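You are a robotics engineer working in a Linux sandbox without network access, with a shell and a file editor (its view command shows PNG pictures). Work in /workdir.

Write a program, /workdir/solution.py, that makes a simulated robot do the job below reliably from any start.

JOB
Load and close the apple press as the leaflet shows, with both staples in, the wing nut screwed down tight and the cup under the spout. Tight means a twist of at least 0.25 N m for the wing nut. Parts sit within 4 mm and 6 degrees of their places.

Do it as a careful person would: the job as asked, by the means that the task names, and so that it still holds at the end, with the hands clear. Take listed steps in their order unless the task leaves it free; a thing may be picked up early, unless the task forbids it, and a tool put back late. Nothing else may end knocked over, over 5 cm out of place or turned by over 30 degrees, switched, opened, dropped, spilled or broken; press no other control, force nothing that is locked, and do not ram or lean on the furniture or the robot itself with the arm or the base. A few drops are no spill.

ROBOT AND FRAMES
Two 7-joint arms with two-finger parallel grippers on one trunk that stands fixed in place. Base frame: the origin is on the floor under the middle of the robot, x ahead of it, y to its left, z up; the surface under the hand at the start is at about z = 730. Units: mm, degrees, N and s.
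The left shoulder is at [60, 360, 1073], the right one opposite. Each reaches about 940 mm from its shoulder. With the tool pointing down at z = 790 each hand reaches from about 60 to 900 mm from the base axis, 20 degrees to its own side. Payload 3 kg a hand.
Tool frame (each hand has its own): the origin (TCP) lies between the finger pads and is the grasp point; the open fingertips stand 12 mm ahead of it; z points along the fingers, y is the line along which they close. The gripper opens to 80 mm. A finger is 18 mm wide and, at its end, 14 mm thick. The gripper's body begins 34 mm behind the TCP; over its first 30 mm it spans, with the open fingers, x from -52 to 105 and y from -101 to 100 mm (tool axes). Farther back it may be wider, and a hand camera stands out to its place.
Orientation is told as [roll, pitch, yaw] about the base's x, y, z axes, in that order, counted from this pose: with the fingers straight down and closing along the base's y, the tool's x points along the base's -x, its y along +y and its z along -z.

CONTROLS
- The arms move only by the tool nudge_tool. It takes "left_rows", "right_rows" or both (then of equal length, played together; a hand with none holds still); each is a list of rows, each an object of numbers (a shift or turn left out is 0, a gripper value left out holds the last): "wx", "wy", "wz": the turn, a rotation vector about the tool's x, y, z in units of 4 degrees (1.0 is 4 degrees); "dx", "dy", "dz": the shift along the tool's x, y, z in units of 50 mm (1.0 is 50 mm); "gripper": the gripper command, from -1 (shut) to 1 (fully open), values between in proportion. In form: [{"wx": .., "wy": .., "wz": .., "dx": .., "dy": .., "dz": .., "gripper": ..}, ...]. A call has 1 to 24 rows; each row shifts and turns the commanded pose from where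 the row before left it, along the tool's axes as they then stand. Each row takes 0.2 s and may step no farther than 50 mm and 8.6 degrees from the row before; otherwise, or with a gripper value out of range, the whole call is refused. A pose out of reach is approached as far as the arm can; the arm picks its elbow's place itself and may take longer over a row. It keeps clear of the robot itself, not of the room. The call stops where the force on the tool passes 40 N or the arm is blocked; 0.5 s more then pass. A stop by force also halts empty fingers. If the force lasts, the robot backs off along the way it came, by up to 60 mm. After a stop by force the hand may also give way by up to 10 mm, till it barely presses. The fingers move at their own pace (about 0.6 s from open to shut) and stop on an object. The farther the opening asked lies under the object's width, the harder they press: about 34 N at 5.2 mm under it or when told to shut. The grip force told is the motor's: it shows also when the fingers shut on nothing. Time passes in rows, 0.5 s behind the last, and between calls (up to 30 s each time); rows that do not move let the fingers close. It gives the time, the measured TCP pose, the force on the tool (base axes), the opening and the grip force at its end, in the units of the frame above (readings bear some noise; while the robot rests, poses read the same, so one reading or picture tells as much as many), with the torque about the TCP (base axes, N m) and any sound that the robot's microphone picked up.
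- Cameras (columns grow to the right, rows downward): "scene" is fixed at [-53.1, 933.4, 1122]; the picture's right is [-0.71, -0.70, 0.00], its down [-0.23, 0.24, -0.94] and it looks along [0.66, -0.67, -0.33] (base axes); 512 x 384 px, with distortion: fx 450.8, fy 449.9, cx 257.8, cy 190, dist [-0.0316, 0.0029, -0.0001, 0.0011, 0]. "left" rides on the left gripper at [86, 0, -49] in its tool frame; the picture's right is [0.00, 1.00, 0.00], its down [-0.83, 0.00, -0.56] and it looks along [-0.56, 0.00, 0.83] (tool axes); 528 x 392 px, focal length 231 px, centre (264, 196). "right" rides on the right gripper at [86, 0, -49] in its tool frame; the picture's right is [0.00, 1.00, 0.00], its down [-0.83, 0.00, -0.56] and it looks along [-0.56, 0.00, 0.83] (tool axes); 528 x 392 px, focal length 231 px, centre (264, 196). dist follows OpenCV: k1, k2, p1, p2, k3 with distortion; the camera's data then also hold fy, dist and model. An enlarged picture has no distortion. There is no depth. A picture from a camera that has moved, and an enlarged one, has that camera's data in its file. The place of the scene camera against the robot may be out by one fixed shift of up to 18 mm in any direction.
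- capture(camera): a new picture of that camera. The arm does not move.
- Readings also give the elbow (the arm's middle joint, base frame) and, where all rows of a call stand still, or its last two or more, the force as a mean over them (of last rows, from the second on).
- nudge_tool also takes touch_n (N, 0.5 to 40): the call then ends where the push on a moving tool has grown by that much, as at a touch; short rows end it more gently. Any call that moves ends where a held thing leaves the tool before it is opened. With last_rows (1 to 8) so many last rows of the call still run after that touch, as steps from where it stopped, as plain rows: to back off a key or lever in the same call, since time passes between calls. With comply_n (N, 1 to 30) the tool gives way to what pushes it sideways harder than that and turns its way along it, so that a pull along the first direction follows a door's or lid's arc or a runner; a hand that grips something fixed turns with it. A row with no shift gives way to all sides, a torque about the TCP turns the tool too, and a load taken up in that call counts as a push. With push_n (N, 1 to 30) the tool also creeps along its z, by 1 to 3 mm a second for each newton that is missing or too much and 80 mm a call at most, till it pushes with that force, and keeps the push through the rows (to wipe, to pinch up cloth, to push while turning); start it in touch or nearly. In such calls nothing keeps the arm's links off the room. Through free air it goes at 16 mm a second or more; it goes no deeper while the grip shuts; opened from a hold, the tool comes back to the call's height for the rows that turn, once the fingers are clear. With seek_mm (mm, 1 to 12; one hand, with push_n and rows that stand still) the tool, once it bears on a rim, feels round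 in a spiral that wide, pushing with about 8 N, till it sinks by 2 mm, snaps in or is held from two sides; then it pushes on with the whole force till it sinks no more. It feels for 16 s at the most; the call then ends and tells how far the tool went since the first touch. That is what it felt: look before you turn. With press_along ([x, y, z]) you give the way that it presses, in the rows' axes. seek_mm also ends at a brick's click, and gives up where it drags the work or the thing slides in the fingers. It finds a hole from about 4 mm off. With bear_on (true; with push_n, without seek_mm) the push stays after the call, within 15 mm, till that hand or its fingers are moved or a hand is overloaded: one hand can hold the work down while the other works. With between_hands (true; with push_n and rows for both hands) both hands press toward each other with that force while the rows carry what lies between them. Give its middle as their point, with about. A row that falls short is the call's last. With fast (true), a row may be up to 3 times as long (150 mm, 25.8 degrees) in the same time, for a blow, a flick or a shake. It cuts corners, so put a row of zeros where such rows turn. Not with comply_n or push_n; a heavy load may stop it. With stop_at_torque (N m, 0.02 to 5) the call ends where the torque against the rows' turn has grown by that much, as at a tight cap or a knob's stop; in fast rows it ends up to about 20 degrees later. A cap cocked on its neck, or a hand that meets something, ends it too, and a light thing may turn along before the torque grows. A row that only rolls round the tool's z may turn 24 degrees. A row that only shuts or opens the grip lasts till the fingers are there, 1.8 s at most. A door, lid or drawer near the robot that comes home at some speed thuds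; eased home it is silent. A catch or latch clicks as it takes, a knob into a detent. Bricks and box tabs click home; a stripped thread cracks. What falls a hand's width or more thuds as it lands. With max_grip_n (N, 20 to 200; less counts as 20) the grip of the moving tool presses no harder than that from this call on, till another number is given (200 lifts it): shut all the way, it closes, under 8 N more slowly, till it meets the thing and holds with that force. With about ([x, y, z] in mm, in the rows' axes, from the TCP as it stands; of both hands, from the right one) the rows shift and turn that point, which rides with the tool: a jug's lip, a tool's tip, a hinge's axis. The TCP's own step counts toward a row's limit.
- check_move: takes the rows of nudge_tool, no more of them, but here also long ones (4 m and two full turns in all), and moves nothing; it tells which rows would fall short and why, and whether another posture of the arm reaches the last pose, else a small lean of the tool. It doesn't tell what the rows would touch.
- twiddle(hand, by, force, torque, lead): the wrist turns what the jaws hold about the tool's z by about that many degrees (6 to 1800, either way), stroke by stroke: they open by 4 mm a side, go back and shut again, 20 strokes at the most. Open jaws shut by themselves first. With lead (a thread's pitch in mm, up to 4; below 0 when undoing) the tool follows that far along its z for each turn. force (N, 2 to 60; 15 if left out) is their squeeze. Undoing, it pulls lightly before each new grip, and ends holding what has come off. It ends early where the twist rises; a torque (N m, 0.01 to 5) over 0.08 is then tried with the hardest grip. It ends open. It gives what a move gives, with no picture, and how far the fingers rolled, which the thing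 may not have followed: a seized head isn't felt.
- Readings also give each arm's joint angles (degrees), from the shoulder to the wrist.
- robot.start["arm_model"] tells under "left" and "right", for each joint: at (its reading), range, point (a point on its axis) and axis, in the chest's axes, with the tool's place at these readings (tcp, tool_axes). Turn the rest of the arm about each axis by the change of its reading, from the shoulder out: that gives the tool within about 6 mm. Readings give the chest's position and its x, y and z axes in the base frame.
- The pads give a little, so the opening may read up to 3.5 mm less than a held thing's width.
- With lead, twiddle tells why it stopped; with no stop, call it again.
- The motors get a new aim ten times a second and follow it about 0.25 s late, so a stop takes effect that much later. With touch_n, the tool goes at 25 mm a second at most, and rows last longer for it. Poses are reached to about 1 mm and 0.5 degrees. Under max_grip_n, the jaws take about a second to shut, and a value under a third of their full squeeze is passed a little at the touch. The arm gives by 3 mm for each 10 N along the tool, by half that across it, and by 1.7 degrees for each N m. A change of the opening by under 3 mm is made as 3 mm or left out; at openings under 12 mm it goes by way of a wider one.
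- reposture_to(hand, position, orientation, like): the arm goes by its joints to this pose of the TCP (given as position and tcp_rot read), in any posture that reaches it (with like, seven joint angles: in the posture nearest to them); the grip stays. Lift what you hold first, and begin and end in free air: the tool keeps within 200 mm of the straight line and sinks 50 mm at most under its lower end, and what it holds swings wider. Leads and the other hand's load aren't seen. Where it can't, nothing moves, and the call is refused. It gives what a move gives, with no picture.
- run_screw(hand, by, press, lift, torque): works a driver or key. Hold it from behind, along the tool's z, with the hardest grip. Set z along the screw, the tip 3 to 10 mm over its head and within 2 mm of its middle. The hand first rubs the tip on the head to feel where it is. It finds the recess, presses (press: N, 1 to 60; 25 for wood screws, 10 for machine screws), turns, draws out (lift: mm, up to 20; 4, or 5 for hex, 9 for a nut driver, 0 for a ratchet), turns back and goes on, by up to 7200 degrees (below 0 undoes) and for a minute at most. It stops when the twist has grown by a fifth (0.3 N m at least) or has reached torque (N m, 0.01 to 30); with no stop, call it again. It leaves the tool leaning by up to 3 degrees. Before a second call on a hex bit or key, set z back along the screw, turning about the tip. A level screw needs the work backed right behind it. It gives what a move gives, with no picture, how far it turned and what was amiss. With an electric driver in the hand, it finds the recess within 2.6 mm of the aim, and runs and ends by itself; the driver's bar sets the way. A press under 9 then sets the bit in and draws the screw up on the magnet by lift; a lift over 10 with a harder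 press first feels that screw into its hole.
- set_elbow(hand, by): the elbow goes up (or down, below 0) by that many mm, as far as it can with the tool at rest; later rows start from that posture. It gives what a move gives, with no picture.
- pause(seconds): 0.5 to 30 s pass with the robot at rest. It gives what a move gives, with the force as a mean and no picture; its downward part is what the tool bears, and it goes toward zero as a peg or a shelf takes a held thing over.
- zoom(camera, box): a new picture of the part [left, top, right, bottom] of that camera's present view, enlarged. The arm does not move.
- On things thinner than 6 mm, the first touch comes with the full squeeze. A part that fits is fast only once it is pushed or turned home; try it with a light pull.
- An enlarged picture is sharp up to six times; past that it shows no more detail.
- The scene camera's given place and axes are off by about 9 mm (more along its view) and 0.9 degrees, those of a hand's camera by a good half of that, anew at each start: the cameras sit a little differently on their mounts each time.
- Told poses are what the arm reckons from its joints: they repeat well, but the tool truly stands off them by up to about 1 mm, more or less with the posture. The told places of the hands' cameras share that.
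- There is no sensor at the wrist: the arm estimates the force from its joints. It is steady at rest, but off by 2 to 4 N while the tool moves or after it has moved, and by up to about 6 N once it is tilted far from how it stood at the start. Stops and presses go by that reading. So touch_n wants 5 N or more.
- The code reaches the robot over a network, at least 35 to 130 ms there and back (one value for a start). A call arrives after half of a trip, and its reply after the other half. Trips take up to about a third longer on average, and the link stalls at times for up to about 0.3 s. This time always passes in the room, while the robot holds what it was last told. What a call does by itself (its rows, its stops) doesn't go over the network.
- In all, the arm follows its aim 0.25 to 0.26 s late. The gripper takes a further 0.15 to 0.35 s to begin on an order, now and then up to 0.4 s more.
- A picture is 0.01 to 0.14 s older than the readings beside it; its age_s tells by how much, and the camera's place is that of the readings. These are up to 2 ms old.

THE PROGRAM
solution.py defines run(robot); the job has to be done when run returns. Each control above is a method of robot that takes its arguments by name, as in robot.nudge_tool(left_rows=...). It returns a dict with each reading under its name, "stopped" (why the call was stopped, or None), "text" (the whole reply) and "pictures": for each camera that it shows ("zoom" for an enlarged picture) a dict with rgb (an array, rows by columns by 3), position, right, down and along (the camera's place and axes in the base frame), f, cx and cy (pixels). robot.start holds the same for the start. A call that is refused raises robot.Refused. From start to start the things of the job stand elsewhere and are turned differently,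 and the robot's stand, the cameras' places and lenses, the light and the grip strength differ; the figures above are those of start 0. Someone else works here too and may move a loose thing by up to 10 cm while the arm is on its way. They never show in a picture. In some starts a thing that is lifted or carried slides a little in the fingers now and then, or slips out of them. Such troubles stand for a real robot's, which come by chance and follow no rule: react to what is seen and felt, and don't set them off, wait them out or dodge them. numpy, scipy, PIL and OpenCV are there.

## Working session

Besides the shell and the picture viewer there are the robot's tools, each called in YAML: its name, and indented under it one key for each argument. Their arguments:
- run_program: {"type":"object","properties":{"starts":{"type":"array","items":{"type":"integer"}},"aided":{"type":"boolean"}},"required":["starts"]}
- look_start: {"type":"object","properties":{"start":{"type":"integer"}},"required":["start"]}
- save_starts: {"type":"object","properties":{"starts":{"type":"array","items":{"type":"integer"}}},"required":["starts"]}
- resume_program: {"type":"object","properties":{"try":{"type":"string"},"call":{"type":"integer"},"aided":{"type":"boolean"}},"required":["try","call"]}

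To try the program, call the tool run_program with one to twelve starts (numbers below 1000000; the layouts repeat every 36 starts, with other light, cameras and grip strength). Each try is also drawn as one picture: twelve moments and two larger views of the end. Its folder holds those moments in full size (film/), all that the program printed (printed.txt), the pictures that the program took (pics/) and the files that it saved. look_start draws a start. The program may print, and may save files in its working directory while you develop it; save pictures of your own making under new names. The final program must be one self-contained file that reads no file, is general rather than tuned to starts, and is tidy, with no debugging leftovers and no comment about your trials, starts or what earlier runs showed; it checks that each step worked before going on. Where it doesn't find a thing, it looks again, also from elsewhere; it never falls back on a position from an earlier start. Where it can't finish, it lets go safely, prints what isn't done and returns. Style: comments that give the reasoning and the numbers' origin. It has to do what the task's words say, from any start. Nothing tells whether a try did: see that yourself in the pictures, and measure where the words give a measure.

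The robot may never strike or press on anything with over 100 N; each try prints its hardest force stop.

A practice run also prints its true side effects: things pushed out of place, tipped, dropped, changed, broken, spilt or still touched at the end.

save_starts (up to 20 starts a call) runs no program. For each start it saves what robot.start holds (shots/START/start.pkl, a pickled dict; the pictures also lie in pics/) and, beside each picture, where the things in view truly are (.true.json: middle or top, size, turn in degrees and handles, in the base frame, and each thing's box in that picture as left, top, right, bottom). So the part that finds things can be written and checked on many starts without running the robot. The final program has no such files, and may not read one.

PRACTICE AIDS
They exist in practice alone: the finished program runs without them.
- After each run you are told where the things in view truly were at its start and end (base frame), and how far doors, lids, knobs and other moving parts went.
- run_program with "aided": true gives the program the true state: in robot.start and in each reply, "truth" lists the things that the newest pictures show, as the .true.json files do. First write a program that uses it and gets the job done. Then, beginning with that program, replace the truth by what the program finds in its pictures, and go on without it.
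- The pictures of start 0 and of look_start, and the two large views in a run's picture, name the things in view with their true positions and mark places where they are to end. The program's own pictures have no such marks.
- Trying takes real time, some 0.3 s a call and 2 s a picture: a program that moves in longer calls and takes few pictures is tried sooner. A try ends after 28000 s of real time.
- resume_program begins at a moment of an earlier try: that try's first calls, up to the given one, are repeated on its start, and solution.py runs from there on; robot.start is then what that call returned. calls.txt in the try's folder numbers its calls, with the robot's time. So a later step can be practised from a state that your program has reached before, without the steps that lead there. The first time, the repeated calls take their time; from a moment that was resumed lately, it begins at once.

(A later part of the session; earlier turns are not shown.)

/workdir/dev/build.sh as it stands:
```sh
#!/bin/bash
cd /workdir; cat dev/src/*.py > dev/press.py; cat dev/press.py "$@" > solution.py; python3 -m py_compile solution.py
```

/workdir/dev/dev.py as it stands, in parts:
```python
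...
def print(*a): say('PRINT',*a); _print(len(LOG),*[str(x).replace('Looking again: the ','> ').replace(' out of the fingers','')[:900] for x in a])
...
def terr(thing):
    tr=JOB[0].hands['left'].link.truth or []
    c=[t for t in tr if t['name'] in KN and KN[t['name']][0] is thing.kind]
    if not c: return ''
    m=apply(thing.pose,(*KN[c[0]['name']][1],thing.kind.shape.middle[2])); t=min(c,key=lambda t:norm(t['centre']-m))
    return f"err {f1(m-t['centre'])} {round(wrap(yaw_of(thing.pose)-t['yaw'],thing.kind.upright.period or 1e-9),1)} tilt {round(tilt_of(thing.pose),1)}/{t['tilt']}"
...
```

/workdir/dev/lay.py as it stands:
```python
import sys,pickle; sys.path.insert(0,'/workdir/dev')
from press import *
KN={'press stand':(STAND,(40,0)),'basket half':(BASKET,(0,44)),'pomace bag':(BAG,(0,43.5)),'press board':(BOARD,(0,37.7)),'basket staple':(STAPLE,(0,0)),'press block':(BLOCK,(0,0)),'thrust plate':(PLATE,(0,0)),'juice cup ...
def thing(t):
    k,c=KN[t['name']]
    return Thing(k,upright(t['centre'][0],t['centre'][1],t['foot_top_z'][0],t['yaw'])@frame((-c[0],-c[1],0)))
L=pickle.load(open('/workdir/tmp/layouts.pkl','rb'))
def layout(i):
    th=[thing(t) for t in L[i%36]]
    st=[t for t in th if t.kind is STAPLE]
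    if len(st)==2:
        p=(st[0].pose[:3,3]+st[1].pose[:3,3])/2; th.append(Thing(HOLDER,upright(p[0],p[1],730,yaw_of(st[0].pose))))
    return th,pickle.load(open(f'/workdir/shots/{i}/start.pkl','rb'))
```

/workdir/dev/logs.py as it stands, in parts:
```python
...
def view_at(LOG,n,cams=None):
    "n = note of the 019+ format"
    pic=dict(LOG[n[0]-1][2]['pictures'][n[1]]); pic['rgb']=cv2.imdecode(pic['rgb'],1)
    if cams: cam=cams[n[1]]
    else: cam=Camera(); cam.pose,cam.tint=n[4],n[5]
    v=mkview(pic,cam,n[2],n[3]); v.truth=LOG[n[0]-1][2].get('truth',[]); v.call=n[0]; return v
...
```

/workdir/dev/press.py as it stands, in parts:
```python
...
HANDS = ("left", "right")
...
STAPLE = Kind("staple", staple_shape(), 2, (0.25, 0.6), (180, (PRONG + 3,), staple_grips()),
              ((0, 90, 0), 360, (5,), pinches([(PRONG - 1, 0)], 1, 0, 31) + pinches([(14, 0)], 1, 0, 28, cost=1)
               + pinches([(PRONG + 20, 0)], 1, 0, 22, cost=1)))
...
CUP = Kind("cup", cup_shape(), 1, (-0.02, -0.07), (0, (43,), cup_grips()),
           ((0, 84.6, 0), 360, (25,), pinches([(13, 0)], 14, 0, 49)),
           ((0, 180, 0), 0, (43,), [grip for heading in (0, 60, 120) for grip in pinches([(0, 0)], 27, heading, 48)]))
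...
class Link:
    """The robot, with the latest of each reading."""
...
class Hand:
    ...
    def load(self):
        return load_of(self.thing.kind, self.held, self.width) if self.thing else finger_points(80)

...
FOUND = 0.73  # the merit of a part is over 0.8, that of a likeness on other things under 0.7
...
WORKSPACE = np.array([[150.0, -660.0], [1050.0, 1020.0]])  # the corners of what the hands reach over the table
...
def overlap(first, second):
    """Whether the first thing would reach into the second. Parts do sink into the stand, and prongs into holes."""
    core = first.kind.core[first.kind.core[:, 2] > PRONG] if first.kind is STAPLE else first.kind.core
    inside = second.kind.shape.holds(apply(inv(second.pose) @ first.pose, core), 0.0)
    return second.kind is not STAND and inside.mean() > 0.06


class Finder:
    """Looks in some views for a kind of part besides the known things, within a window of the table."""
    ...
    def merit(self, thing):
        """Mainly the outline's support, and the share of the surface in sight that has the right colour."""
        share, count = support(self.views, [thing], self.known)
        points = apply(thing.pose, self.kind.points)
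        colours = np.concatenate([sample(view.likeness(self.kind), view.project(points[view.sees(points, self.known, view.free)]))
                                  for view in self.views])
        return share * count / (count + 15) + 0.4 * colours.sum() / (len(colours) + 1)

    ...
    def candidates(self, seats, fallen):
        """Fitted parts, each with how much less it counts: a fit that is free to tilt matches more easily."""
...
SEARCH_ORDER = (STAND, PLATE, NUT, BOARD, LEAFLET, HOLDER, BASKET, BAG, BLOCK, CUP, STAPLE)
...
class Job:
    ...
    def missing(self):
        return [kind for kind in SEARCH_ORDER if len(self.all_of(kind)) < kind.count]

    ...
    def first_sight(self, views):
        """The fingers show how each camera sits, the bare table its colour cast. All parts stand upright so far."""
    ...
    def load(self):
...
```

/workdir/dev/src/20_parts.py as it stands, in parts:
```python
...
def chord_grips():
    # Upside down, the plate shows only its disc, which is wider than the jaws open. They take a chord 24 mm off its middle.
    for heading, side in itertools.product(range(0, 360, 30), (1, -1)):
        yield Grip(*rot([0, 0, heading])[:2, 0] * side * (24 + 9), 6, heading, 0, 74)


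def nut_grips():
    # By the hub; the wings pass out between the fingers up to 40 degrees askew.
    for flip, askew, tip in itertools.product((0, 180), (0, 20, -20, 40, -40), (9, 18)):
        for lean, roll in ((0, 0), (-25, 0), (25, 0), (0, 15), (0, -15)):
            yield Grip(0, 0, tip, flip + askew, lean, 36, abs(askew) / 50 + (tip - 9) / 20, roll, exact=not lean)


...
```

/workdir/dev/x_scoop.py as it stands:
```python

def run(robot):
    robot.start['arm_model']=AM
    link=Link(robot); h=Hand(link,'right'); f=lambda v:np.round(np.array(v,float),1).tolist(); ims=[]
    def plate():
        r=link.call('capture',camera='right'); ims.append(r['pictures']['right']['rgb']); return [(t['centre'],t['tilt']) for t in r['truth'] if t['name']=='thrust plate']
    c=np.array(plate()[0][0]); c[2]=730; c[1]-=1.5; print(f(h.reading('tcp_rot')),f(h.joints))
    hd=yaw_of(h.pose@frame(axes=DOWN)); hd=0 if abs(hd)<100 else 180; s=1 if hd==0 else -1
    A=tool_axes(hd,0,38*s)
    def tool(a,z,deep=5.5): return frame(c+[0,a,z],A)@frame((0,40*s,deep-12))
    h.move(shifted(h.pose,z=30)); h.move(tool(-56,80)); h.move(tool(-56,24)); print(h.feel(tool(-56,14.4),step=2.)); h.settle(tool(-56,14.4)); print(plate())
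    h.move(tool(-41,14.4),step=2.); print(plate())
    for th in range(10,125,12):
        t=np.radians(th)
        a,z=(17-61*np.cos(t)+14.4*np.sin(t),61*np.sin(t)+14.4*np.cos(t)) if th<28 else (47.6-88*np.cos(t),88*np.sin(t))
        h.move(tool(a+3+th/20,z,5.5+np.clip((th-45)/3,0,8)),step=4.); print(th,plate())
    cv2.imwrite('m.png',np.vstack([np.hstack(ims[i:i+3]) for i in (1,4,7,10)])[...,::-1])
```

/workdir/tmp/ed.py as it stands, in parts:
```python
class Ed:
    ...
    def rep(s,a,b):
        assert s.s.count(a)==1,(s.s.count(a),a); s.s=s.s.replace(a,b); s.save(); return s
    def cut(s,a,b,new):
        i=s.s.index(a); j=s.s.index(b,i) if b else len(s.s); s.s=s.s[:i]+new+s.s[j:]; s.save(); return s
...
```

```bash
cd /workdir && python3 - <<'EOF'
import sys; sys.path.insert(0,'tmp')
from ed import Ed
e=Ed('20')
e.cut('def chord_grips():','def nut_grips():','')
e.rep('''             ((180, 0, 0), 0, (19,), chord_grips()))''','''             ((180, 0, 0), 0, (19,)))  # upside down it shows only its disc, which is wider than the jaws open''')
EOF
cat tmp/ed.py; grep -n -B3 -A3 "def nut_grips" dev/src/20_parts.py; cat dev/src/50_vision.py
```

```text
class Ed:
    def __init__(s,n):
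        import glob; s.p=glob.glob(f'/workdir/dev/src/{n}*.py')[0] if n[0].isdigit() else n; s.s=open(s.p).read()
    def rep(s,a,b):
        assert s.s.count(a)==1,(s.s.count(a),a); s.s=s.s.replace(a,b); s.save(); return s
    def cut(s,a,b,new):
        i=s.s.index(a); j=s.s.index(b,i) if b else len(s.s); s.s=s.s[:i]+new+s.s[j:]; s.save(); return s
    def save(s): open(s.p,'w').write(s.s)
186-        yield Grip(0, 0, 7.5, heading, lean, 34)
187-
188-
189:def nut_grips():
190-    # By the hub; the wings pass out between the fingers up to 40 degrees askew.
191-    for flip, askew, tip in itertools.product((0, 180), (0, 20, -20, 40, -40), (9, 18)):
192-        for lean, roll in ((0, 0), (-25, 0), (25, 0), (0, 15), (0, -15)):


# ---------------------------------------------------------------- measuring in pictures

FAR = 5000.0  # the depth of a pixel that shows nothing known
DRAWS = np.vstack([np.zeros(6), np.random.default_rng(0).normal(size=(799, 6))])  # trial steps of a search


def sample(image, pixels):
    """The image's values at an array of pixels; 0 outside it."""
    shape = pixels.shape[:-1] + image.shape[2:]
    if not pixels.size:
        return np.zeros(shape)
    return cv2.remap(image, np.float32(pixels).reshape(len(pixels), -1, 2), None, cv2.INTER_LINEAR).reshape(shape)


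def doubled(normals):
    """Directions with their angle doubled, so that both signs of a contrast count alike."""
    x, y = normals[..., 0], normals[..., 1]
    return np.stack([x * x - y * y, 2 * x * y], -1)


def edges_of(colours):
    """Two fields of doubled directions: the edges' energy, and thin edges of strength 0 to 1."""
    dx, dy = (cv2.Sobel(colours, cv2.CV_32F, *order) / 8 for order in ((1, 0), (0, 1)))
    energy = np.dstack([(dx * dx - dy * dy).sum(2), (2 * dx * dy).sum(2)])
    size = norm(energy, axis=2) + 1e-6
    slope, angle = np.sqrt(size), np.arctan2(energy[..., 1], energy[..., 0]) / 2
    crest = cv2.Canny(np.int16(100 * slope * np.cos(angle)), np.int16(100 * slope * np.sin(angle)), 1, 1, L2gradient=True)
    return energy, energy * ((crest > 0) * strength(slope, cv2.GaussianBlur(colours[..., 0], (0, 0), 2)) / size)[..., None]


def strength(slope, brightness):
    """0 for the grain and the table's mottling (under 1.5 % a pixel), 1 for a plain edge (5 %)."""
    return np.clip((slope / (brightness + 30) - 0.015) / 0.035, 0, 1)


def spread_out(thin, blur):
    """Thin edges blurred so that they keep their strength in their middle."""
    return cv2.GaussianBlur(thin, (0, 0), blur) * np.float32(blur * np.sqrt(2 * np.pi))


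def tints_of(rgb):
    """Red against green and green against blue, as logarithms: shade hardly changes them."""
    logs = np.log(rgb + 6)
    return logs[..., :2] - logs[..., 1:]


class Camera:
    """How a hand camera truly sits against its told place, and the tint of the table in it."""

    def __init__(self):
        self.pose = np.eye(4)
        self.tint = None


class View:
    """A hand camera's picture, with the fingers that stand in it."""

    def __init__(self, picture, camera, tool, opening):
        self.camera, self.tool, self.fingers = camera, tool, fingers_at(tool, opening)
        axes = np.array([picture["right"], picture["down"], picture["along"]]).T
        self.told = frame(picture["position"], Rotation.from_matrix(axes).as_matrix())
        self.focal, self.centre = picture["f"], np.array([picture["cx"], picture["cy"]]) - 0.5
        rgb = cv2.GaussianBlur(np.float32(picture["rgb"]), (0, 0), 0.8)
        self.tints = cv2.GaussianBlur(tints_of(rgb), (0, 0), 1.0)
        self.colours = rgb @ np.float32([[0.33, 1.2, 0], [0.34, -1.35, 1.2], [0.33, 0, -1.45]])
        self.energy, self.thin = edges_of(self.colours)
        self.blurred, self.likenesses = {}, {}
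        self.inside = np.pad(np.ones(np.subtract(rgb.shape[:2], 6), np.float32), 3)  # all but the border

    @cached_property
    def free(self):
        """The part of the picture that is inside, and not behind the gripper's body or its fingers."""
        mask = self.inside.copy()
        cv2.fillConvexPoly(mask, self.hull(apply(self.tool, box(-20, 20, -100, 100, -60, -34))), 0)
        for finger in self.fingers:
            for solid in FINGER.solids:
                corners = solid.corners[:, None] + 1.2 * box(-1, 1, -1, 1, -1, 1)
                cv2.fillConvexPoly(mask, self.hull(apply(finger.pose, corners.reshape(-1, 3))), 0)
        return mask

    @property
    def pose(self):
        return self.told @ self.camera.pose

    def hull(self, points):
        return cv2.convexHull(np.int32(np.rint(self.project(points))))

    def depths(self, things):
        """For each pixel how far off the nearest of the things is; 0 where the view is not free."""
        pixels = np.mgrid[:self.free.shape[0]:2, :self.free.shape[1]:2][::-1].transpose(1, 2, 0) + 0.5
        rays = np.dstack([(pixels - self.centre) / self.focal, np.ones(pixels.shape[:2])]) @ self.pose[:3, :3].T
        rays = (rays / norm(rays, axis=2, keepdims=True)).reshape(-1, 3)
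        depths = np.min([np.full(len(rays), FAR)] + [thing.reach(self.pose[:3, 3], rays) for thing in things], 0)
        depths = cv2.resize(np.float32(depths).reshape(pixels.shape[:2]), self.free.shape[::-1], interpolation=0)
        return self.free * cv2.erode(depths, np.ones((3, 3)))

    def sees(self, points, scene, mask):
        """Which points lie within the mask and behind nothing of the scene."""
        seen, eye = sample(mask, self.project(points)) > 0.99, self.pose[:3, 3]
        distance = norm(points - eye, axis=1)
        rays = (points - eye) / distance[:, None]
        for thing in scene:
            if seen.any():
                seen[seen] = thing.reach(eye, rays[seen]) > distance[seen] - 0.4
        return seen

    def project(self, points):
        local = apply(inv(self.pose), points)
        return local[..., :2] / np.maximum(local[..., 2:], 1.0) * self.focal + self.centre

    def rates(self, points, pivot):
        """How the points' pixels move with three shifts (per mm) and three turns (per degree) of the pivot."""
        axes = self.pose[:3, :3].T @ pivot[:3, :3]
        local = apply(inv(self.pose), points)
        turns = np.cross(axes.T, (local - apply(inv(self.pose), pivot[:3, 3]))[:, None]) * np.radians(1)
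        moves = np.concatenate([np.broadcast_to(axes.T, turns.shape), turns], 1) / local[:, None, 2:]
        return self.focal * (moves[..., :2] - moves[..., 2:] * (local[:, :2] / local[:, 2:])[:, None])

    def trace(self, thing, scene):
        """What is in sight of a thing's outline: points some 3 pixels apart, their pixels and normals."""
        points, directions = thing.kind.shape.outline(apply(inv(thing.pose), self.pose[:3, 3]), 3 / self.focal)
        points, directions = apply(thing.pose, points), directions @ thing.pose[:3, :3].T
        seen = self.sees(points, besides(scene, thing), self.inside if thing.kind is FINGERTIP else self.free)
        points, pixels = points[seen], self.project(points[seen])
        normals = (self.project(points + 0.1 * directions[seen]) - pixels)[:, ::-1] * [1, -1]
        return points, pixels, normals / (norm(normals, axis=1)[:, None] + 1e-9)

    def agreement(self, pixels, normals, blur):
        """How well edges within about blur pixels run across the normals, summed over the last axis."""
        if blur not in self.blurred:
            self.blurred[blur] = spread_out(self.thin, blur)
        return np.clip((sample(self.blurred[blur], pixels) * doubled(normals)).sum(-1), 0, 1).sum(-1)

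    def edges(self, pixels, normals, reach):
        """How far along each normal the likeliest edge within reach lies, and its strength."""
        steps = np.arange(-int(reach) - 2.0, int(reach) + 3)
        across = pixels[:, None] + steps[:, None] * normals[:, None]
        along = np.array([-1.5, 0, 1.5])[:, None] * (normals[:, ::-1] * [1, -1])[:, None, None]
        energy = sample(self.energy, across[:, :, None] + along).mean(2)
        slope = np.sqrt(np.maximum((energy * doubled(normals)[:, None]).sum(2), 0))
        before, peak, after = slope[:, :-2], slope[:, 1:-1], slope[:, 2:]
        places = steps[1:-1] + np.clip(0.5 * (after - before) / np.maximum(2 * peak - before - after, 1e-6), -0.5, 0.5)
        strong = strength(peak, sample(self.colours, across[:, 1:-1])[..., 0]) * ((peak >= before) & (peak > after))
        best = np.arange(len(pixels)), (strong * peak ** 0.3 * np.exp(-(places / reach) ** 2)).argmax(1)
        return places[best], strong[best]

    def likeness(self, kind):
        """0 to 1: the kind's hue within some 20 degrees, at half its saturation or more; for print, many edges."""
        if kind not in self.likenesses and kind.tint is None:
            self.likenesses[kind] = np.minimum(cv2.GaussianBlur(norm(self.thin, axis=2), (0, 0), 7) * 12, 1)
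        elif kind not in self.likenesses:
            tint = (self.tints - self.camera.tint) @ np.complex64([1, 1j]) / complex(*kind.tint)
            hue, saturation = np.angle(tint, deg=True) / 22, (np.abs(tint) - 0.25) / 0.35
            self.likenesses[kind] = np.float32(np.exp(-hue ** 2) * np.clip(saturation, 0, 1))
        return self.likenesses[kind]


class Body:
    """Things, or a camera, that may be off as one: by about spread, three shifts and three turns of the pivot."""

    def __init__(self, members, spread, pivot=None):
        self.members, self.spread = members, np.array(spread, float)
        self.pivot = frame(members[0].middle()) if pivot is None else pivot
        self.moved = np.zeros(6)  # in units of the spread

    def move(self, step):
        change = self.pivot @ twist(step * self.spread) @ inv(self.pivot)
        for member in self.members:
            member.pose = change @ member.pose
        self.pivot = change @ self.pivot
        self.moved += step


def level(shift, turn):
    """The spread of a thing that stands on something level."""
    return shift, shift, 0, 0, 0, turn


def mount(camera):
    """The task gives a hand camera's place and axes as off by about 5 mm and 0.5 degrees."""
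    return Body([camera], (3, 3, 3, 0.35, 0.35, 0.35), camera.pose)


def sightings(views, bodies, scene):
    """For each outline that the bodies move: its view, pixels and normals, and the pixels' rates."""
    slots = {member: k for k, body in enumerate(bodies) for member in body.members}
    spreads = np.array([body.spread for body in bodies])[..., None]
    for view in views:
        for thing in [member for member in slots if isinstance(member, Thing)] + view.fingers * (view.camera in slots):
            points, pixels, normals = view.trace(thing, scene)
            if len(points):
                rates = np.zeros((len(points), len(bodies), 6, 2))
                if thing in slots:
                    rates[:, slots[thing]] = view.rates(points, bodies[slots[thing]].pivot)
                if view.camera in slots:
                    rates[:, slots[view.camera]] = -view.rates(points, view.pose)
                yield view, pixels, normals, (rates * spreads).reshape(len(points), -1, 2)


def search(views, body, scene):
    """Moves the body, coarse to fine, to where its outline meets the most edges."""
    for share in (1.0, 0.4, 0.15):
        steps, score, count = share * DRAWS * (body.spread > 0), 0.0, 1e-6
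        for view, pixels, normals, rates in sightings(views, [body], scene):
            blur = 1.5 * 2 ** np.clip(np.rint(np.log2(share * np.median(norm(rates, axis=(1, 2))) / 5)), 0, 3)
            score += view.agreement(pixels[::3] + np.tensordot(steps, rates[::3], (1, 1)), normals[::3], blur)
            count += len(pixels[::3])
        body.move(steps[np.argmax(score / count - 0.004 * ((body.moved + steps) ** 2).sum(1))])


def refine(views, bodies, scene, reaches=(3.0, 2.0, 1.5)):
    """Least squares of the outlines against the nearest edges, for all bodies together."""
    for reach in reaches:
        rows = np.vstack([np.zeros((0, 6 * len(bodies) + 2))] + [
            np.column_stack([np.einsum("nki,ni->nk", rates, normals), *view.edges(pixels, normals, reach)])
            for view, pixels, normals, rates in sightings(views, bodies, scene)])
        rates, offsets, weights = rows[:, :-2], rows[:, -2], rows[:, -1]
        moved = np.concatenate([body.moved for body in bodies])
        step = np.zeros_like(moved)
        for _ in range(5):
            # Neighbouring points share the model's errors, so each counts as 2 pixels unsure.
            weighted = rates.T * weights / (1 + (2 * (offsets - rates @ step) / reach) ** 2) ** 2 / 2.0 ** 2
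            step = np.linalg.solve(weighted @ rates + np.eye(len(step)), weighted @ offsets - moved)
        for body, part in zip(bodies, step.reshape(-1, 6)):
            body.move(part)


def fit(views, body, scene):
    search(views, body, scene)
    refine(views, [body], scene)


def support(views, things, scene):
    """The share of the things' outlines in sight that lies on edges, and the number of their points."""
    found, count = 0.0, 0
    for view, thing in itertools.product(views, things):
        _, pixels, normals = view.trace(thing, scene)
        if len(pixels):
            offsets, weights = view.edges(pixels, normals, 2.0)
            found += weights @ np.exp(-(offsets / 1.5) ** 2)
            count += len(pixels)
    return found / max(count, 1), count


def locate(views, things, scene, spreads, pivot=None, starts=None, least=25, margin=0.04):
    """Fits things that move as one and tells the support of the fit; None with no more than least points in sight.

    It tries each of the spreads from each start of the first thing. A later fit has to be better
    than an earlier one by the margin, and by more the fewer points it rests on and the farther it went.
    """
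    kept, own = things[0].pose, [inv(things[0].pose) @ thing.pose for thing in things]
    best, result = -np.inf, None

    def put(pose):
        for thing, relative in zip(things, own):
            thing.pose = pose @ relative

    for spread, start in itertools.product(spreads, starts or [kept]):
        put(start)
        body = Body(things, spread, pivot)
        fit(views, body, scene)
        share, count = support(views, things, scene)
        merit = share - 0.006 * body.moved @ body.moved
        if count > least and merit > best + margin + 4 / count:
            best, result, kept = merit, share, things[0].pose
    put(kept)
    return result


def calibrate(views, camera):
    """Finds how a camera sits from the fingers in its views.

    A fit pulls in from some 6 mm across the view and 14 mm along it. The starts cover
    four times the error that the task gives, which is greatest along the view.
    """
    fits = []
    for start in itertools.product((-4, 4), (-8, 0, 8), (-24, -8, 8, 24)):
        camera.pose = frame(start)
        for _ in range(2):
            fit(views, mount(camera), [])
        fits.append((sum(support([view], view.fingers, [])[0] for view in views), camera.pose))
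    camera.pose = max(fits, key=lambda pair: pair[0])[1]


# ---------------------------------------------------------------- finding things

CELL = 3.0  # of the maps from above: about two pixels in the survey
FOUND = 0.73  # the merit of a part is over 0.8, that of a likeness on other things under 0.7
LEVEL = 6.0  # a fit that is free to tilt does so by up to 5 degrees on a part that lies level
WORKSPACE = np.array([[150.0, -660.0], [1050.0, 1020.0]])  # the corners of what the hands reach over the table


def grid_over(window, z):
    x, y = np.meshgrid(*(np.arange(low, high, CELL) for low, high in window.T))
    return np.dstack([x, y, np.full_like(x, z)])


def overhead(views, depths, layers, grid):
    """The mean of the views' layers over a level grid. What lies at that height lines up, all else blurs."""
    total, weights = 0.0, 0.1
    for view, depth in zip(views, depths):
        pixels, rays = view.project(grid), grid - view.pose[:3, 3]
        distance = norm(rays, axis=2)
        weight = ((sample(depth, pixels) > distance) * (rays[..., 2] / distance) ** 2)[..., None]
        total, weights = total + weight * layers(view, pixels), weights + weight
    return np.float32(total / weights)


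def table_tint(views):
    """Most of what the survey sees in the middle of the workspace is bare table."""
    grid = grid_over(WORKSPACE + [[150, 310], [-150, -420]], TABLE)
    return np.median(np.vstack([sample(view.tints, view.project(grid))[sample(view.free, view.project(grid)) > 0]
                                for view in views]), 0)


def table_outline(views):
    """The hull of the largest patch that has the table's tint."""
    grid = grid_over(WORKSPACE, TABLE)
    bare = overhead(views, [view.depths([]) for view in views], lambda view, pixels: norm(
        sample(view.tints, pixels) - view.camera.tint, axis=2, keepdims=True) < 0.06, grid)[..., 0] > 0.6
    bare = cv2.morphologyEx(np.uint8(bare), cv2.MORPH_OPEN, np.ones((7, 7)))
    patches = cv2.findContours(bare, cv2.RETR_EXTERNAL, cv2.CHAIN_APPROX_SIMPLE)[0]
    return cv2.convexHull(max(patches, key=cv2.contourArea))[:, 0] * CELL + WORKSPACE[0]


def stencil(kind, pose, z):
    """A section of the part to match against maps of its colour and of edges; a perfect match gives 2."""
    size = CELL * int(kind.shape.radius / CELL + 5)
    grid = grid_over(np.array([[-size, -size], [size + 1, size + 1]]), z)
    inside = np.float32(kind.shape.holds(apply(inv(pose), grid), 1.2))
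    around = cv2.dilate(inside, np.ones((7, 7))) - cv2.dilate(inside, np.ones((3, 3)))
    rim = edges_of(cv2.GaussianBlur(inside, (0, 0), 0.8)[..., None].repeat(3, 2))[0]
    return np.dstack([inside / inside.sum() - 0.6 * around / around.sum(), rim / norm(rim, axis=2).sum()])


def overlap(first, second):
    """Whether the first thing would reach into the second. Parts do sink into the stand, and prongs into holes."""
    core = first.kind.core[first.kind.core[:, 2] > PRONG] if first.kind is STAPLE else first.kind.core
    inside = second.kind.shape.holds(apply(inv(second.pose) @ first.pose, core), 0.0)
    return second.kind is not STAND and inside.mean() > 0.06


class Finder:
    """Looks in some views for a kind of part besides the known things, within a window of the table."""

    STEP = 8.0  # between the heights at which a fallen part is looked for

    def __init__(self, views, kind, known, table, window):
        self.views, self.kind, self.known, self.window = views, kind, known, window
        self.depths, self.relief, self.maps = [view.depths(known) for view in views], Relief(known), {}
        grid = grid_over(window, TABLE)
        inside = cv2.fillConvexPoly(np.zeros(grid.shape[:2], np.uint8), np.int32((table - window[0]) / CELL), 1)
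        self.inside = cv2.erode(inside, np.ones((7, 7)))[..., None]
        self.floor = np.float32(self.relief.under(grid, 0) - TABLE)

    def map_at(self, z):
        """The part's colour and the edges at a height above the table."""
        def layers(view, pixels):
            edges = spread_out(edges_of(sample(view.colours, pixels))[1], 1.2)
            return np.dstack([sample(view.likeness(self.kind), pixels), edges])

        z = 2 * round(z / 2)
        if z not in self.maps:
            self.maps[z] = self.inside * overhead(self.views, self.depths, layers, grid_over(self.window, TABLE + z))
        return self.maps[z]

    def guesses(self, rest, lifts, count):
        """The likeliest frames of the part in this rest, lifted off the table by one of the lifts."""
        stencils = [[stencil(self.kind, rest.at(0, 0, 0, yaw), z) for yaw in rest.yaws] for z in rest.levels]
        border = len(stencils[0][0]) // 2
        # A part can only lie as high as something near it holds it up.
        highest = cv2.dilate(self.floor, cv2.getStructuringElement(cv2.MORPH_ELLIPSE, (2 * border - 9,) * 2))
        scores, heights = np.zeros((2, len(rest.yaws), *self.floor.shape), np.float32)
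        for lift in lifts:
            room = (self.floor < lift + self.STEP)[..., None]
            maps = [cv2.copyMakeBorder(room * self.map_at(lift + z), *[border] * 4, cv2.BORDER_CONSTANT) for z in rest.levels]
            score = np.mean([[cv2.matchTemplate(one, each, cv2.TM_CCORR) for each in turned]
                             for one, turned in zip(maps, stencils)], 0) * (lift < highest + self.STEP / 2)
            heights[score > scores], scores = lift, np.maximum(score, scores)
        for _ in range(count):
            turn, row, column = best = np.unravel_index(scores.argmax(), scores.shape)
            yield rest.at(*(self.window[0] + CELL * np.array([column, row])), TABLE + heights[best], rest.yaws[turn])
            turns = np.arange(turn - 4, turn + 5) % len(scores)
            scores[turns, max(row - 6, 0):row + 7, max(column - 6, 0):column + 7] = 0

    def level_fits(self, pose):
        guess = Thing(self.kind, pose)
        turn = 6 if guess.rest.period else 0
        search(self.views, Body([guess], level(5 + self.kind.shape.radius / 15, turn)), self.known)
        # A basket half also matches well when it is turned by one stave.
        for staves in (0, 1, -1) if guess.rest is BASKET.upright else (0,):
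            thing = Thing(self.kind, guess.pose @ upright(0, 0, 0, staves * STAVE_PITCH))
            refine(self.views, [Body([thing], level(4, turn))], self.known)
            yield thing

    def free_fit(self, pose):
        thing = Thing(self.kind, pose)
        for spread in ((5, 5, 6, 14, 14, 8), (3, 3, 3, 5, 5, 4)):
            fit(self.views, Body([thing], spread), self.known)
        return thing

    def merit(self, thing):
        """Mainly the outline's support, and the share of the surface in sight that has the right colour."""
        share, count = support(self.views, [thing], self.known)
        points = apply(thing.pose, self.kind.points)
        colours = np.concatenate([sample(view.likeness(self.kind), view.project(points[view.sees(points, self.known, view.free)]))
                                  for view in self.views])
        return share * count / (count + 15) + 0.4 * colours.sum() / (len(colours) + 1)

    def held_up(self, thing):
        """Whether the thing lies on something, and not in it."""
        gap = self.relief.clearance([thing.pose], self.kind.points, 4)[0]
        return gap < 5 and apply(thing.pose, self.kind.shape.corners)[:, 2].min() > TABLE - 5

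    def candidates(self, seats, fallen):
        """Fitted parts, each with how much less it counts: a fit that is free to tilt matches more easily."""
        for pose in seats:
            thing = Thing(self.kind, pose)
            refine(self.views, [Body([thing], thing.slack(2))], self.known)
            yield thing, 0.0
        for rest in self.kind.rests if fallen else self.kind.rests[:1]:
            if rest is not STAPLE.upright:
                for pose in self.guesses(rest, [0], 4 if fallen else 2 * self.kind.count + 4):
                    yield from ((thing, 0.0) for thing in self.level_fits(pose))
            for pose in self.guesses(rest, np.arange(0, self.floor.max() + self.STEP, self.STEP), 8) if fallen else ():
                thing = self.free_fit(pose)
                lying = thing.pose @ inv(thing.rest.centred)
                if tilt_of(lying) < LEVEL and abs(lying[2, 3] - TABLE) < 4:
                    yield from ((thing, 0.0) for thing in self.level_fits(thing.rest.at(*lying[:2, 3], TABLE, yaw_of(lying))))
                elif self.held_up(thing):
                    yield thing, 0.06

    def find(self, seats=(), fallen=False):
        """The parts in sight, the surest first: upright on the table or at one of the seats, or if fallen, anyhow."""
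        ranked = [(self.merit(thing) - doubt, thing) for thing, doubt in self.candidates(seats, fallen)]
        found, least = [], FOUND - 0.15 * (self.kind is CUP)  # the white cup gains little by its colour
        for merit, thing in sorted(ranked, key=lambda pair: -pair[0]):
            if merit > least and not any(overlap(thing, other) for other in self.known + found):
                found.append(thing)
        return found
```

```bash
cd /workdir && cat dev/dev.py; cat tmp/c4.py
```

```text
# ======================================================= DEV ONLY
import pickle, traceback, time
KN={'press stand':(STAND,(40,0)),'basket half':(BASKET,(0,44)),'pomace bag':(BAG,(0,43.5)),'press board':(BOARD,(0,37.7)),'basket staple':(STAPLE,(0,0)),'press block':(BLOCK,(0,0)),'thrust plate':(PLATE,(0,0)),'juice cup':(CUP,(0,0)),'wing nut':(NUT,(0,0))}
LOG=[]; NOTES=[]; LINES=[]; MARKS=[]
DROPS={}   # kind name -> list of (height, shift, tilt) used on successive takes of upright parts
SHIFTS={}  # kind name -> list of (x, y, releases without the check for strays) used on successive placings
def f1(v,n=1): return np.round(np.array(v,float),n).tolist()
def say(*a): LINES.append(' '.join(map(str,(len(LOG),)+a)))
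_print=print
def print(*a): say('PRINT',*a); _print(len(LOG),*[str(x).replace('Looking again: the ','> ').replace(' out of the fingers','')[:900] for x in a])
class LogLink(Link):
    truth=None
    def call(self,tool,**a):
        r=super().call(tool,**a); d=dict(r)
        if d.get('pictures'):
            d['pictures']={k:{**v,'rgb':cv2.imencode('.jpg',v['rgb'],[1,97,cv2.IMWRITE_JPEG_SAMPLING_FACTOR,cv2.IMWRITE_JPEG_SAMPLING_FACTOR_444])[1]} for k,v in d['pictures'].items()} if tool=='capture' else {}
        LOG.append((tool,a,d))
        if tool=='capture': self.truth=r.get('truth')
        if r.get('stopped') and 'by as much as was asked' not in r['stopped']: say('      stopped:',r['stopped'][:130])
        if tool=='check_move' and 'every row is in reach' not in r['text']: say('      check:',r['text'][:300])
        if tool=='reposture_to': say('      reposture',a['hand'],'LOADED' if JOB[0].hands[a['hand']].thing else '')
        for line in r['text'].split('\n'):
            if 'sound' in line.lower() or 'heard' in line.lower(): say('      ',line)
        return r
JOB=[None]
def terr(thing):
    tr=JOB[0].hands['left'].link.truth or []
    c=[t for t in tr if t['name'] in KN and KN[t['name']][0] is thing.kind]
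    if not c: return ''
    m=apply(thing.pose,(*KN[c[0]['name']][1],thing.kind.shape.middle[2])); t=min(c,key=lambda t:norm(t['centre']-m))
    return f"err {f1(m-t['centre'])} {round(wrap(yaw_of(thing.pose)-t['yaw'],thing.kind.upright.period or 1e-9),1)} tilt {round(tilt_of(thing.pose),1)}/{t['tilt']}"
_locate=locate
def locate(views,things,scene,spreads,pivot=None,starts=None,least=25,margin=0.04):
    thing=things[0]; p=thing.pose; m=thing.middle(); r=_locate(views,things,scene,spreads,pivot,starts,least,margin); tag='held' if spreads is IN_HAND else 'loc'
    if pivot is not None or thing.kind in (RING,JOB[0].kind) or (r is not None and r<0.5):
        say('    ',tag,thing.kind.name,r and round(r,2),support(views,things,scene)[1],'by',f1(thing.middle()-m),round(apart(p,thing.pose)[1],1),terr(thing))
    return r
_look=Hand.look
def look(self):
    v=_look(self); NOTES.append((len(LOG),self.name,self.pose,self.width,self.camera.pose.copy(),self.camera.tint,[(t.kind.name,t.pose.copy(),bool(t.place)) for t in JOB[0].things])); v.note=len(NOTES)-1; return v
Hand.look=look
_lower=Hand.lower
def lower(self,pose,fall=0.0):
    r=_lower(self,pose,fall); say('     lower',r,f1(self.pose[:3,3]-self.tool_for(pose)[:3,3]),'w',self.width,'F',f1(self.reading('wrist_force')))
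    if not r: print('high',self.thing.kind.name)
    return r
Hand.lower=lower
_grasp=Hand.grasp
def grasp(self,thing,grip):
    off=apart(self.pose,thing.pose@grip.tool)[0]; _grasp(self,thing,grip); say('     grasp',self.name,'w',self.width,'of',round(grip.width,1),'off',round(off,1),'F',f1(self.reading('wrist_force')))
Hand.grasp=grasp
_find=Finder.find
def find(self,seats=(),fallen=False):
    t=time.time(); r=_find(self,seats,fallen)
    MARKS.append((len(LOG),[v.note for v in self.views],self.kind.name,[(t.kind.name,t.pose.copy(),bool(t.place)) for t in self.known],JOB[0].table,self.window,list(seats),fallen))
    if fallen or len(r)<self.kind.count: say('   find',self.kind.name,round(time.time()-t),'s',[(round(self.merit(t),2),t.kind.rests.index(t.rest),f1(t.middle(),0),terr(t)) for t in r])
    return r
Finder.find=find
class DevJob(Job):
    kind=None
    def transfer(self,plan):
        g=plan.grip; self.kind=plan.thing.kind; go=plan.goal
        say('==',self.kind.name,'rest',self.kind.rests.index(g.rest),plan.hand,'lean',g.lean,'roll',g.roll,'skew',round(g.skew),'cost',round(plan.cost,1),'place' if go.place else f'MEET z{go.at()[2,3]-TABLE:.0f} lean {go.grip.lean} {"place" if go.onward else "TABLE"}' if isinstance(go,Meeting) else f'DRAG {f1((go.at()-plan.thing.pose)[:2,3],0)}' if isinstance(go,Drag) else 'TABLE',f1(plan.thing.middle(),0),'grip',f1(g.tool[:3,3],0),'t',self.hands['left'].link.readings['time_s'])
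        self.plan=plan
        if go.place and SHIFTS.get(self.kind.name) and (s:=SHIFTS[self.kind.name].pop(0)):
            own=go.own; go.own=own@frame((s[0],s[1],0))
            try: super().transfer(plan)
            except Trouble as t:
                if 'off its place' not in str(t): raise
            plan.thing.place,plan.thing.pose=go.place,self.stand.pose@own; self.blind=s[2]; print('SHIFTED',self.kind.name); return
        try: return super().transfer(plan)
        finally: self.kind=None
    def take(self,hand,thing,grip):
        super().take(hand,thing,grip); plan=self.plan
        drops=DROPS.get(plan.thing.kind.name)
        if drops and plan.grip.rest is plan.thing.kind.upright:
            d=drops.pop(0)
            if d:
                rng=np.random.default_rng(int(abs(hand.pose[0,3])*10)); height,share,tilt=d[:3]
                way=plan.path[2:-2]; k=int(share*(len(way)-1)); tool=shifted(way[k] if share else hand.pose,z=height)
                if share: hand.move(*way[:k+1],step=30.)
                hand.move(tool)
                for _ in range(30):
                    a=rng.uniform(0,6.28) if len(d)<4 else np.radians(yaw_of(hand.thing.pose)+d[3]+rng.normal(0,_)); t=frame(tool[:3,3],rot([tilt*np.cos(a),tilt*np.sin(a),0])@tool[:3,:3])
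                    if not tilt or (self.relief(hand).clearance([t,between(tool,t,.5)],np.vstack([HOUSING_POINTS,hand.load()]),6).min()>8 and hand.reaches([t]) and np.isfinite(hand.arm.follow(hand.joints,[[between(tool,t,k/4) for k in range(5)]],self.relief(hand))[1]).all()): hand.move(t); break
                thing=hand.thing; hand.let_go(35); hand.jaws(0); hand.play([{}]*3)
                raise Lost(thing,'was DROPPED')
    blind=0
    def strays(self,views):
        if self.blind>0: self.blind-=len(views)==2; return {}
        return super().strays(views)
    def pin(self,hand,goal,view,aside):
        r=super().pin(hand,goal,view,aside); say('     pin',r,[terr(b) for b in self.all_of(BASKET)])
        if not r: print('pin miss')
        return r
    def misfit(self,thing,place):
        r=super().misfit(thing,place)
        if r<4: say('     misfit',thing.kind.name,round(r,2))
        return r
    def stroke(self,hand):
        r=super().stroke(hand); say('     stroke',r,f1(apply(inv(self.stand.pose),hand.pose[:3,3])),'w',hand.width,'F',f1(hand.reading('wrist_force')),'T',hand.reading('wrist_torque')[2]); return r
    def survey(self):
        say('survey'); super().survey(); say('missing',[k.name for k in self.missing()])
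    def look_around(self,trouble):
        say('look around',trouble.thing.kind.name,f1(trouble.thing.middle(),0)); super().look_around(trouble); say('missing',[k.name for k in self.missing()])
def run(robot):
    JOB[0]=job=DevJob(LogLink(robot))
    try: carry_out(job)
    except Exception: print(traceback.format_exc()[-900:])
    finally:
        open('dev.txt','w').write('\n'.join(LINES)+'\n'); pickle.dump((LOG,NOTES,robot.start['arm_model'],MARKS),open('log.pkl','wb'))
"first sight offline on logged runs"
import sys,time; sys.path.insert(0,'/workdir/dev')
from logs import *
class R: pass
for run in sys.argv[1:]:
    LOG,NOTES,model,MARKS=load(run); r=R(); r.start=dict(layout(3)[1]); r.start['arm_model']=model
    job=Job(Link(r)); cams={h:job.hands[h].camera for h in HANDS}
    vs=[view_at(LOG,n,cams) for n in NOTES[:10]]; t=time.time()
    job.first_sight(vs); tr=[x for v in vs for x in v.truth]
    e=[(x.kind.name[:5],round(norm(terr(x,tr)[0]),1)) for x in job.things if terr(x,tr)]
    print(run,round(time.time()-t),'s',[k.name for k in job.missing()],[f1(six(c.pose)) for c in cams.values()],'worst',max(e,key=lambda x:x[1]),flush=True)
```

```bash
cd /workdir && export OMP_NUM_THREADS=1 OPENBLAS_NUM_THREADS=1 && ./dev/build.sh dev/dev.py && cat dev/logs.py | head -60; head -20 runs/030_start144/dev.txt | cut -c1-220; cat > tmp/c5.py <<'EOF'
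"merits of the finds in the first sight, offline"
import sys,time; sys.path.insert(0,'/workdir/dev')
from logs import *
import press
class R: pass
def find(self,seats=(),fallen=False):
    ranked=[(self.merit(t)-d,t) for t,d in self.candidates(seats,fallen)]; found=[]; rej=[]
    least=FOUND-0.15*(self.kind is CUP)
    for m,t in sorted(ranked,key=lambda p:-p[0]):
        if any(overlap(t,o) for o in self.known+found): continue
        e=terr(t,TR); e=round(norm(e[0]),1) if e else None
        if m>least: found.append(t)
        rej.append((round(m,2),e))
    print('  ',self.kind.name,rej[:self.kind.count+2])
    return found
Finder.find=find
for run in sys.argv[1:]:
    LOG,NOTES,model,MARKS=load(run); r=R(); r.start=dict(layout(3)[1]); r.start['arm_model']=model
    job=Job(Link(r)); cams={h:job.hands[h].camera for h in HANDS}
    vs=[view_at(LOG,n,cams) for n in NOTES[:10]]; t=time.time(); TR=[x for v in vs for x in v.truth]
    job.first_sight(vs)
    print(run,round(time.time()-t),'s',[k.name for k in job.missing()],flush=True)
EOF
python3 tmp/c5.py 030_start144
```

```text
import sys,pickle,glob; sys.path.insert(0,'/workdir/dev')
from lay import *
def load(run):
    return pickle.load(open(glob.glob(f'/workdir/runs/{run}/log.pkl')[0] if glob.glob(f'/workdir/runs/{run}/log.pkl') else glob.glob(f'/workdir/runs/{run}*/log.pkl')[0],'rb'))
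def montage(ims,cols,name='/workdir/tmp/a.png',gamma=0.75):
    ims=[(255*(np.asarray(i)[...,::-1]/255.)**gamma).astype(np.uint8) for i in ims]
    while len(ims)%cols: ims.append(np.zeros_like(ims[0]))
    cv2.imwrite(name,np.vstack([np.hstack(ims[i:i+cols]) for i in range(0,len(ims),cols)]))
def label(im,t):
    im=np.ascontiguousarray(im).copy(); cv2.putText(im,str(t),(3,14),0,0.5,(255,255,0),1); return im
def things_in(truths):
    th=[]
    for tr in truths:
        for t in tr:
            if t['name'] in KN:
                x=thing(t)
                if not any(y.kind is x.kind and norm(y.middle()-x.middle())<15 for y in th): th.append(x)
    st=[t for t in th if t.kind is STAPLE]
    if len(st)==2:
        p=(st[0].pose[:3,3]+st[1].pose[:3,3])/2; th.append(Thing(HOLDER,upright(p[0],p[1],730,yaw_of(st[0].pose))))
    return th
def survey(LOG,notes):
    ns=[n for n in notes if n[1]=='survey']
    return [(n[2],LOG[n[0]-1][2]['pictures'][n[2]],n[6],n[7]) for n in ns],things_in([LOG[n[0]-1][2]['truth'] for n in ns])
def draw(view,things,scene=None,scale=2,gamma=0.8):
    im=cv2.resize(view.rgb,None,fx=scale,fy=scale,interpolation=cv2.INTER_CUBIC).copy()
    im=(255*(im/255.)**gamma).astype(np.uint8)
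    m=cv2.resize(view.free,None,fx=scale,fy=scale)<0.5; im[m]=(im[m]*0.8+[0,0,50]).astype(np.uint8)
    for t in things:
        P,px,n=view.trace(t,things if scene is None else scene)
        for u in px: cv2.circle(im,tuple(int(x) for x in np.round(((u+.5)*scale-.5)*4)),4,(0,255,0),-1,cv2.LINE_AA,2)
    return im
def mkview(pic,cam,tool,w):
    v=View(pic,cam,tool,w); v.rgb=pic['rgb']; return v
def f1(v,n=1): return np.round(np.array(v,float),n).tolist()
def six(T): return np.r_[T[:3,3],rotvec(T[:3,:3])]
RUNS=['018_start%d'%s for s in (40,41,42,43,44,45,47,48)]
def shots(LOG,notes,cams,tags=None,kinds=None):
    holder=[t for t in survey(LOG,notes)[1] if t.kind is HOLDER]
    for n in notes:
        if (tags is None or n[1] in tags) and (kinds is None or n[3] in kinds):
            r=LOG[n[0]-1][2]; th=[]
            for t in r['truth']:
                if t['name'] in KN:
                    x=thing(t); x.tilt=t['tilt']; x.truth=t; th.append(x)
            for h in holder: h.tilt=0
            yield n,mkview(r['pictures'][n[2]],cams[n[2]],n[6],n[7]),th+holder
def refcams(run):
    d=pickle.load(open('/workdir/tmp/refcams.pkl','rb'))[run]; cams={h:Camera() for h in HANDS}
    for h in HANDS: cams[h].pose=d[h]
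    return cams
KINDS={k.name:k for k in (STAND,LEAFLET,HOLDER,BAG,BASKET,STAPLE,BOARD,BLOCK,PLATE,NUT,CUP)}
def view_at(LOG,n,cams=None):
    "n = note of the 019+ format"
    pic=dict(LOG[n[0]-1][2]['pictures'][n[1]]); pic['rgb']=cv2.imdecode(pic['rgb'],1)
    if cams: cam=cams[n[1]]
    else: cam=Camera(); cam.pose,cam.tint=n[4],n[5]
    v=mkview(pic,cam,n[2],n[3]); v.truth=LOG[n[0]-1][2].get('truth',[]); v.call=n[0]; return v
def scene_at(n):
    th=[]
2 survey
46    find wing nut 1 s []
84      loc stand 0.72 4546 by [0.1, 0.1, 0.0] 0.0 err [-0.2, -0.1, -0.3] -0.3 tilt 0.0/0
84    find wing nut 116 s [(np.float64(1.08), 0, [646.0, -376.0, 745.0], 'err [-0.9, -0.9, 0.0] 0.1 tilt 0.0/0')]
84 missing []
84 == thrust plate rest 0 right lean 0 roll 0.0 skew 0 cost 0.3 place [504.0, -362.0, 740.0] grip [0.0, 0.0, 20.0] t 173.7
93      loc thrust plate 0.9 297 by [0.4, 0.1, 0.0] 0.0 err [0.1, -0.4, 0.0] 0.0 tilt 0.0/0
93      loc stand None 0 by [0.0, -0.0, 0.0] 0.0 err [-0.2, -0.1, -0.3] -0.3 tilt 0.0/0
99      loc thrust plate 0.85 336 by [0.7, 0.2, 0.0] 0.0 err [0.8, -0.2, 0.0] 0.0 tilt 0.0/0
100      grasp right w 31.4 of 34 off 0.7 F [0.5, 0.1, -0.1]
102      held thrust plate 0.84 288 by [-0.2, -0.7, 0.1] 0.3 err [0.0, -0.8, -0.6] -0.0 tilt 0.2/0
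109 PRINT Looking again: the thrust plate was DROPPED.
112 look around thrust plate [503.0, -354.0, 858.0]
119       reposture right 
128      loc stand 0.75 332 by [0.3, -0.5, 0.0] 0.0 err [0.2, -0.6, -0.3] -0.3 tilt 0.0/0
128    find thrust plate 2 s [(np.float64(1.15), 0, [450.0, -233.0, 740.0], 'err [-1.0, -0.2, 0.0] -0.0 tilt 0.0/0')]
128 missing []
128 == thrust plate rest 0 left lean 0 roll 0.0 skew 0 cost 0.1 place [450.0, -233.0, 740.0] grip [0.0, 0.0, 20.0] t 279.8
133       reposture left 
137      loc thrust plate 0.77 296 by [1.0, -0.2, 0.0] 0.0 err [-0.1, -0.3, 0.0] -0.0 tilt 0.0/0
   stand [(np.float64(0.82), np.float64(0.2)), (np.float64(0.64), np.float64(56.2)), (np.float64(0.63), np.float64(80.1))]
   thrust plate [(np.float64(0.75), np.float64(3.9)), (np.float64(0.36), np.float64(376.7))]
   wing nut [(np.float64(0.75), np.float64(2.7))]
   board [(np.float64(0.87), np.float64(2.0)), (np.float64(0.85), np.float64(3.2)), (np.float64(0.66), np.float64(786.4)), (np.float64(0.61), np.float64(772.8))]
   leaflet [(np.float64(1.14), None), (np.float64(0.56), None), (np.float64(0.53), None)]
   staple holder [(np.float64(1.15), None), (np.float64(0.73), None), (np.float64(0.47), None)]
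   basket half [(np.float64(0.94), np.float64(0.8)), (np.float64(0.92), np.float64(1.1)), (np.float64(0.28), np.float64(382.2)), (np.float64(0.26), np.float64(376.1))]
   bag [(np.float64(1.12), np.float64(1.1)), (np.float64(1.0), np.float64(1.5)), (np.float64(0.19), np.float64(271.8)), (np.float64(0.15), np.float64(286.9))]
   block [(np.float64(1.09), np.float64(1.2)), (np.float64(1.01), np.float64(1.4)), (np.float64(0.94), np.float64(0.9)), (np.float64(0.92), np.float64(1.7))]
   cup [(np.float64(0.87), np.float64(1.5)), (np.float64(0.4), np.float64(959.2)), (np.float64(0.27), np.float64(175.9))]
   staple [(np.float64(0.88), np.float64(0.7)), (np.float64(0.84), np.float64(1.1))]
030_start144 33 s []
```

```bash
cd /workdir && export OMP_NUM_THREADS=1 OPENBLAS_NUM_THREADS=1 && python3 - <<'EOF'
import sys; sys.path.insert(0,'tmp')
from ed import Ed
e=Ed('60')
e.rep('''        for kinds in (SEARCH_ORDER[:4], SEARCH_ORDER[4:-1]):
            self.find(views, kinds, WORKSPACE, fallen=False)
''','''        for kinds in (SEARCH_ORDER[:4], SEARCH_ORDER[:-1]):
            self.find(views, [kind for kind in self.missing() if kind in kinds], WORKSPACE, fallen=False)
''')
e.rep('''        self.find(views, [STAPLE], WORKSPACE, fallen=False)
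''','''        self.find(views, self.missing(), WORKSPACE, fallen=False)
''')
EOF
./dev/build.sh dev/dev.py && python3 tmp/c4.py 030_start144
```

```text
030_start144 33 s [] [[1.2, -2.4, 3.1, -0.2, 0.1, -0.4], [2.8, 1.5, 0.2, 0.6, -0.3, 0.0]] worst ('cup', np.float64(2.3))
```

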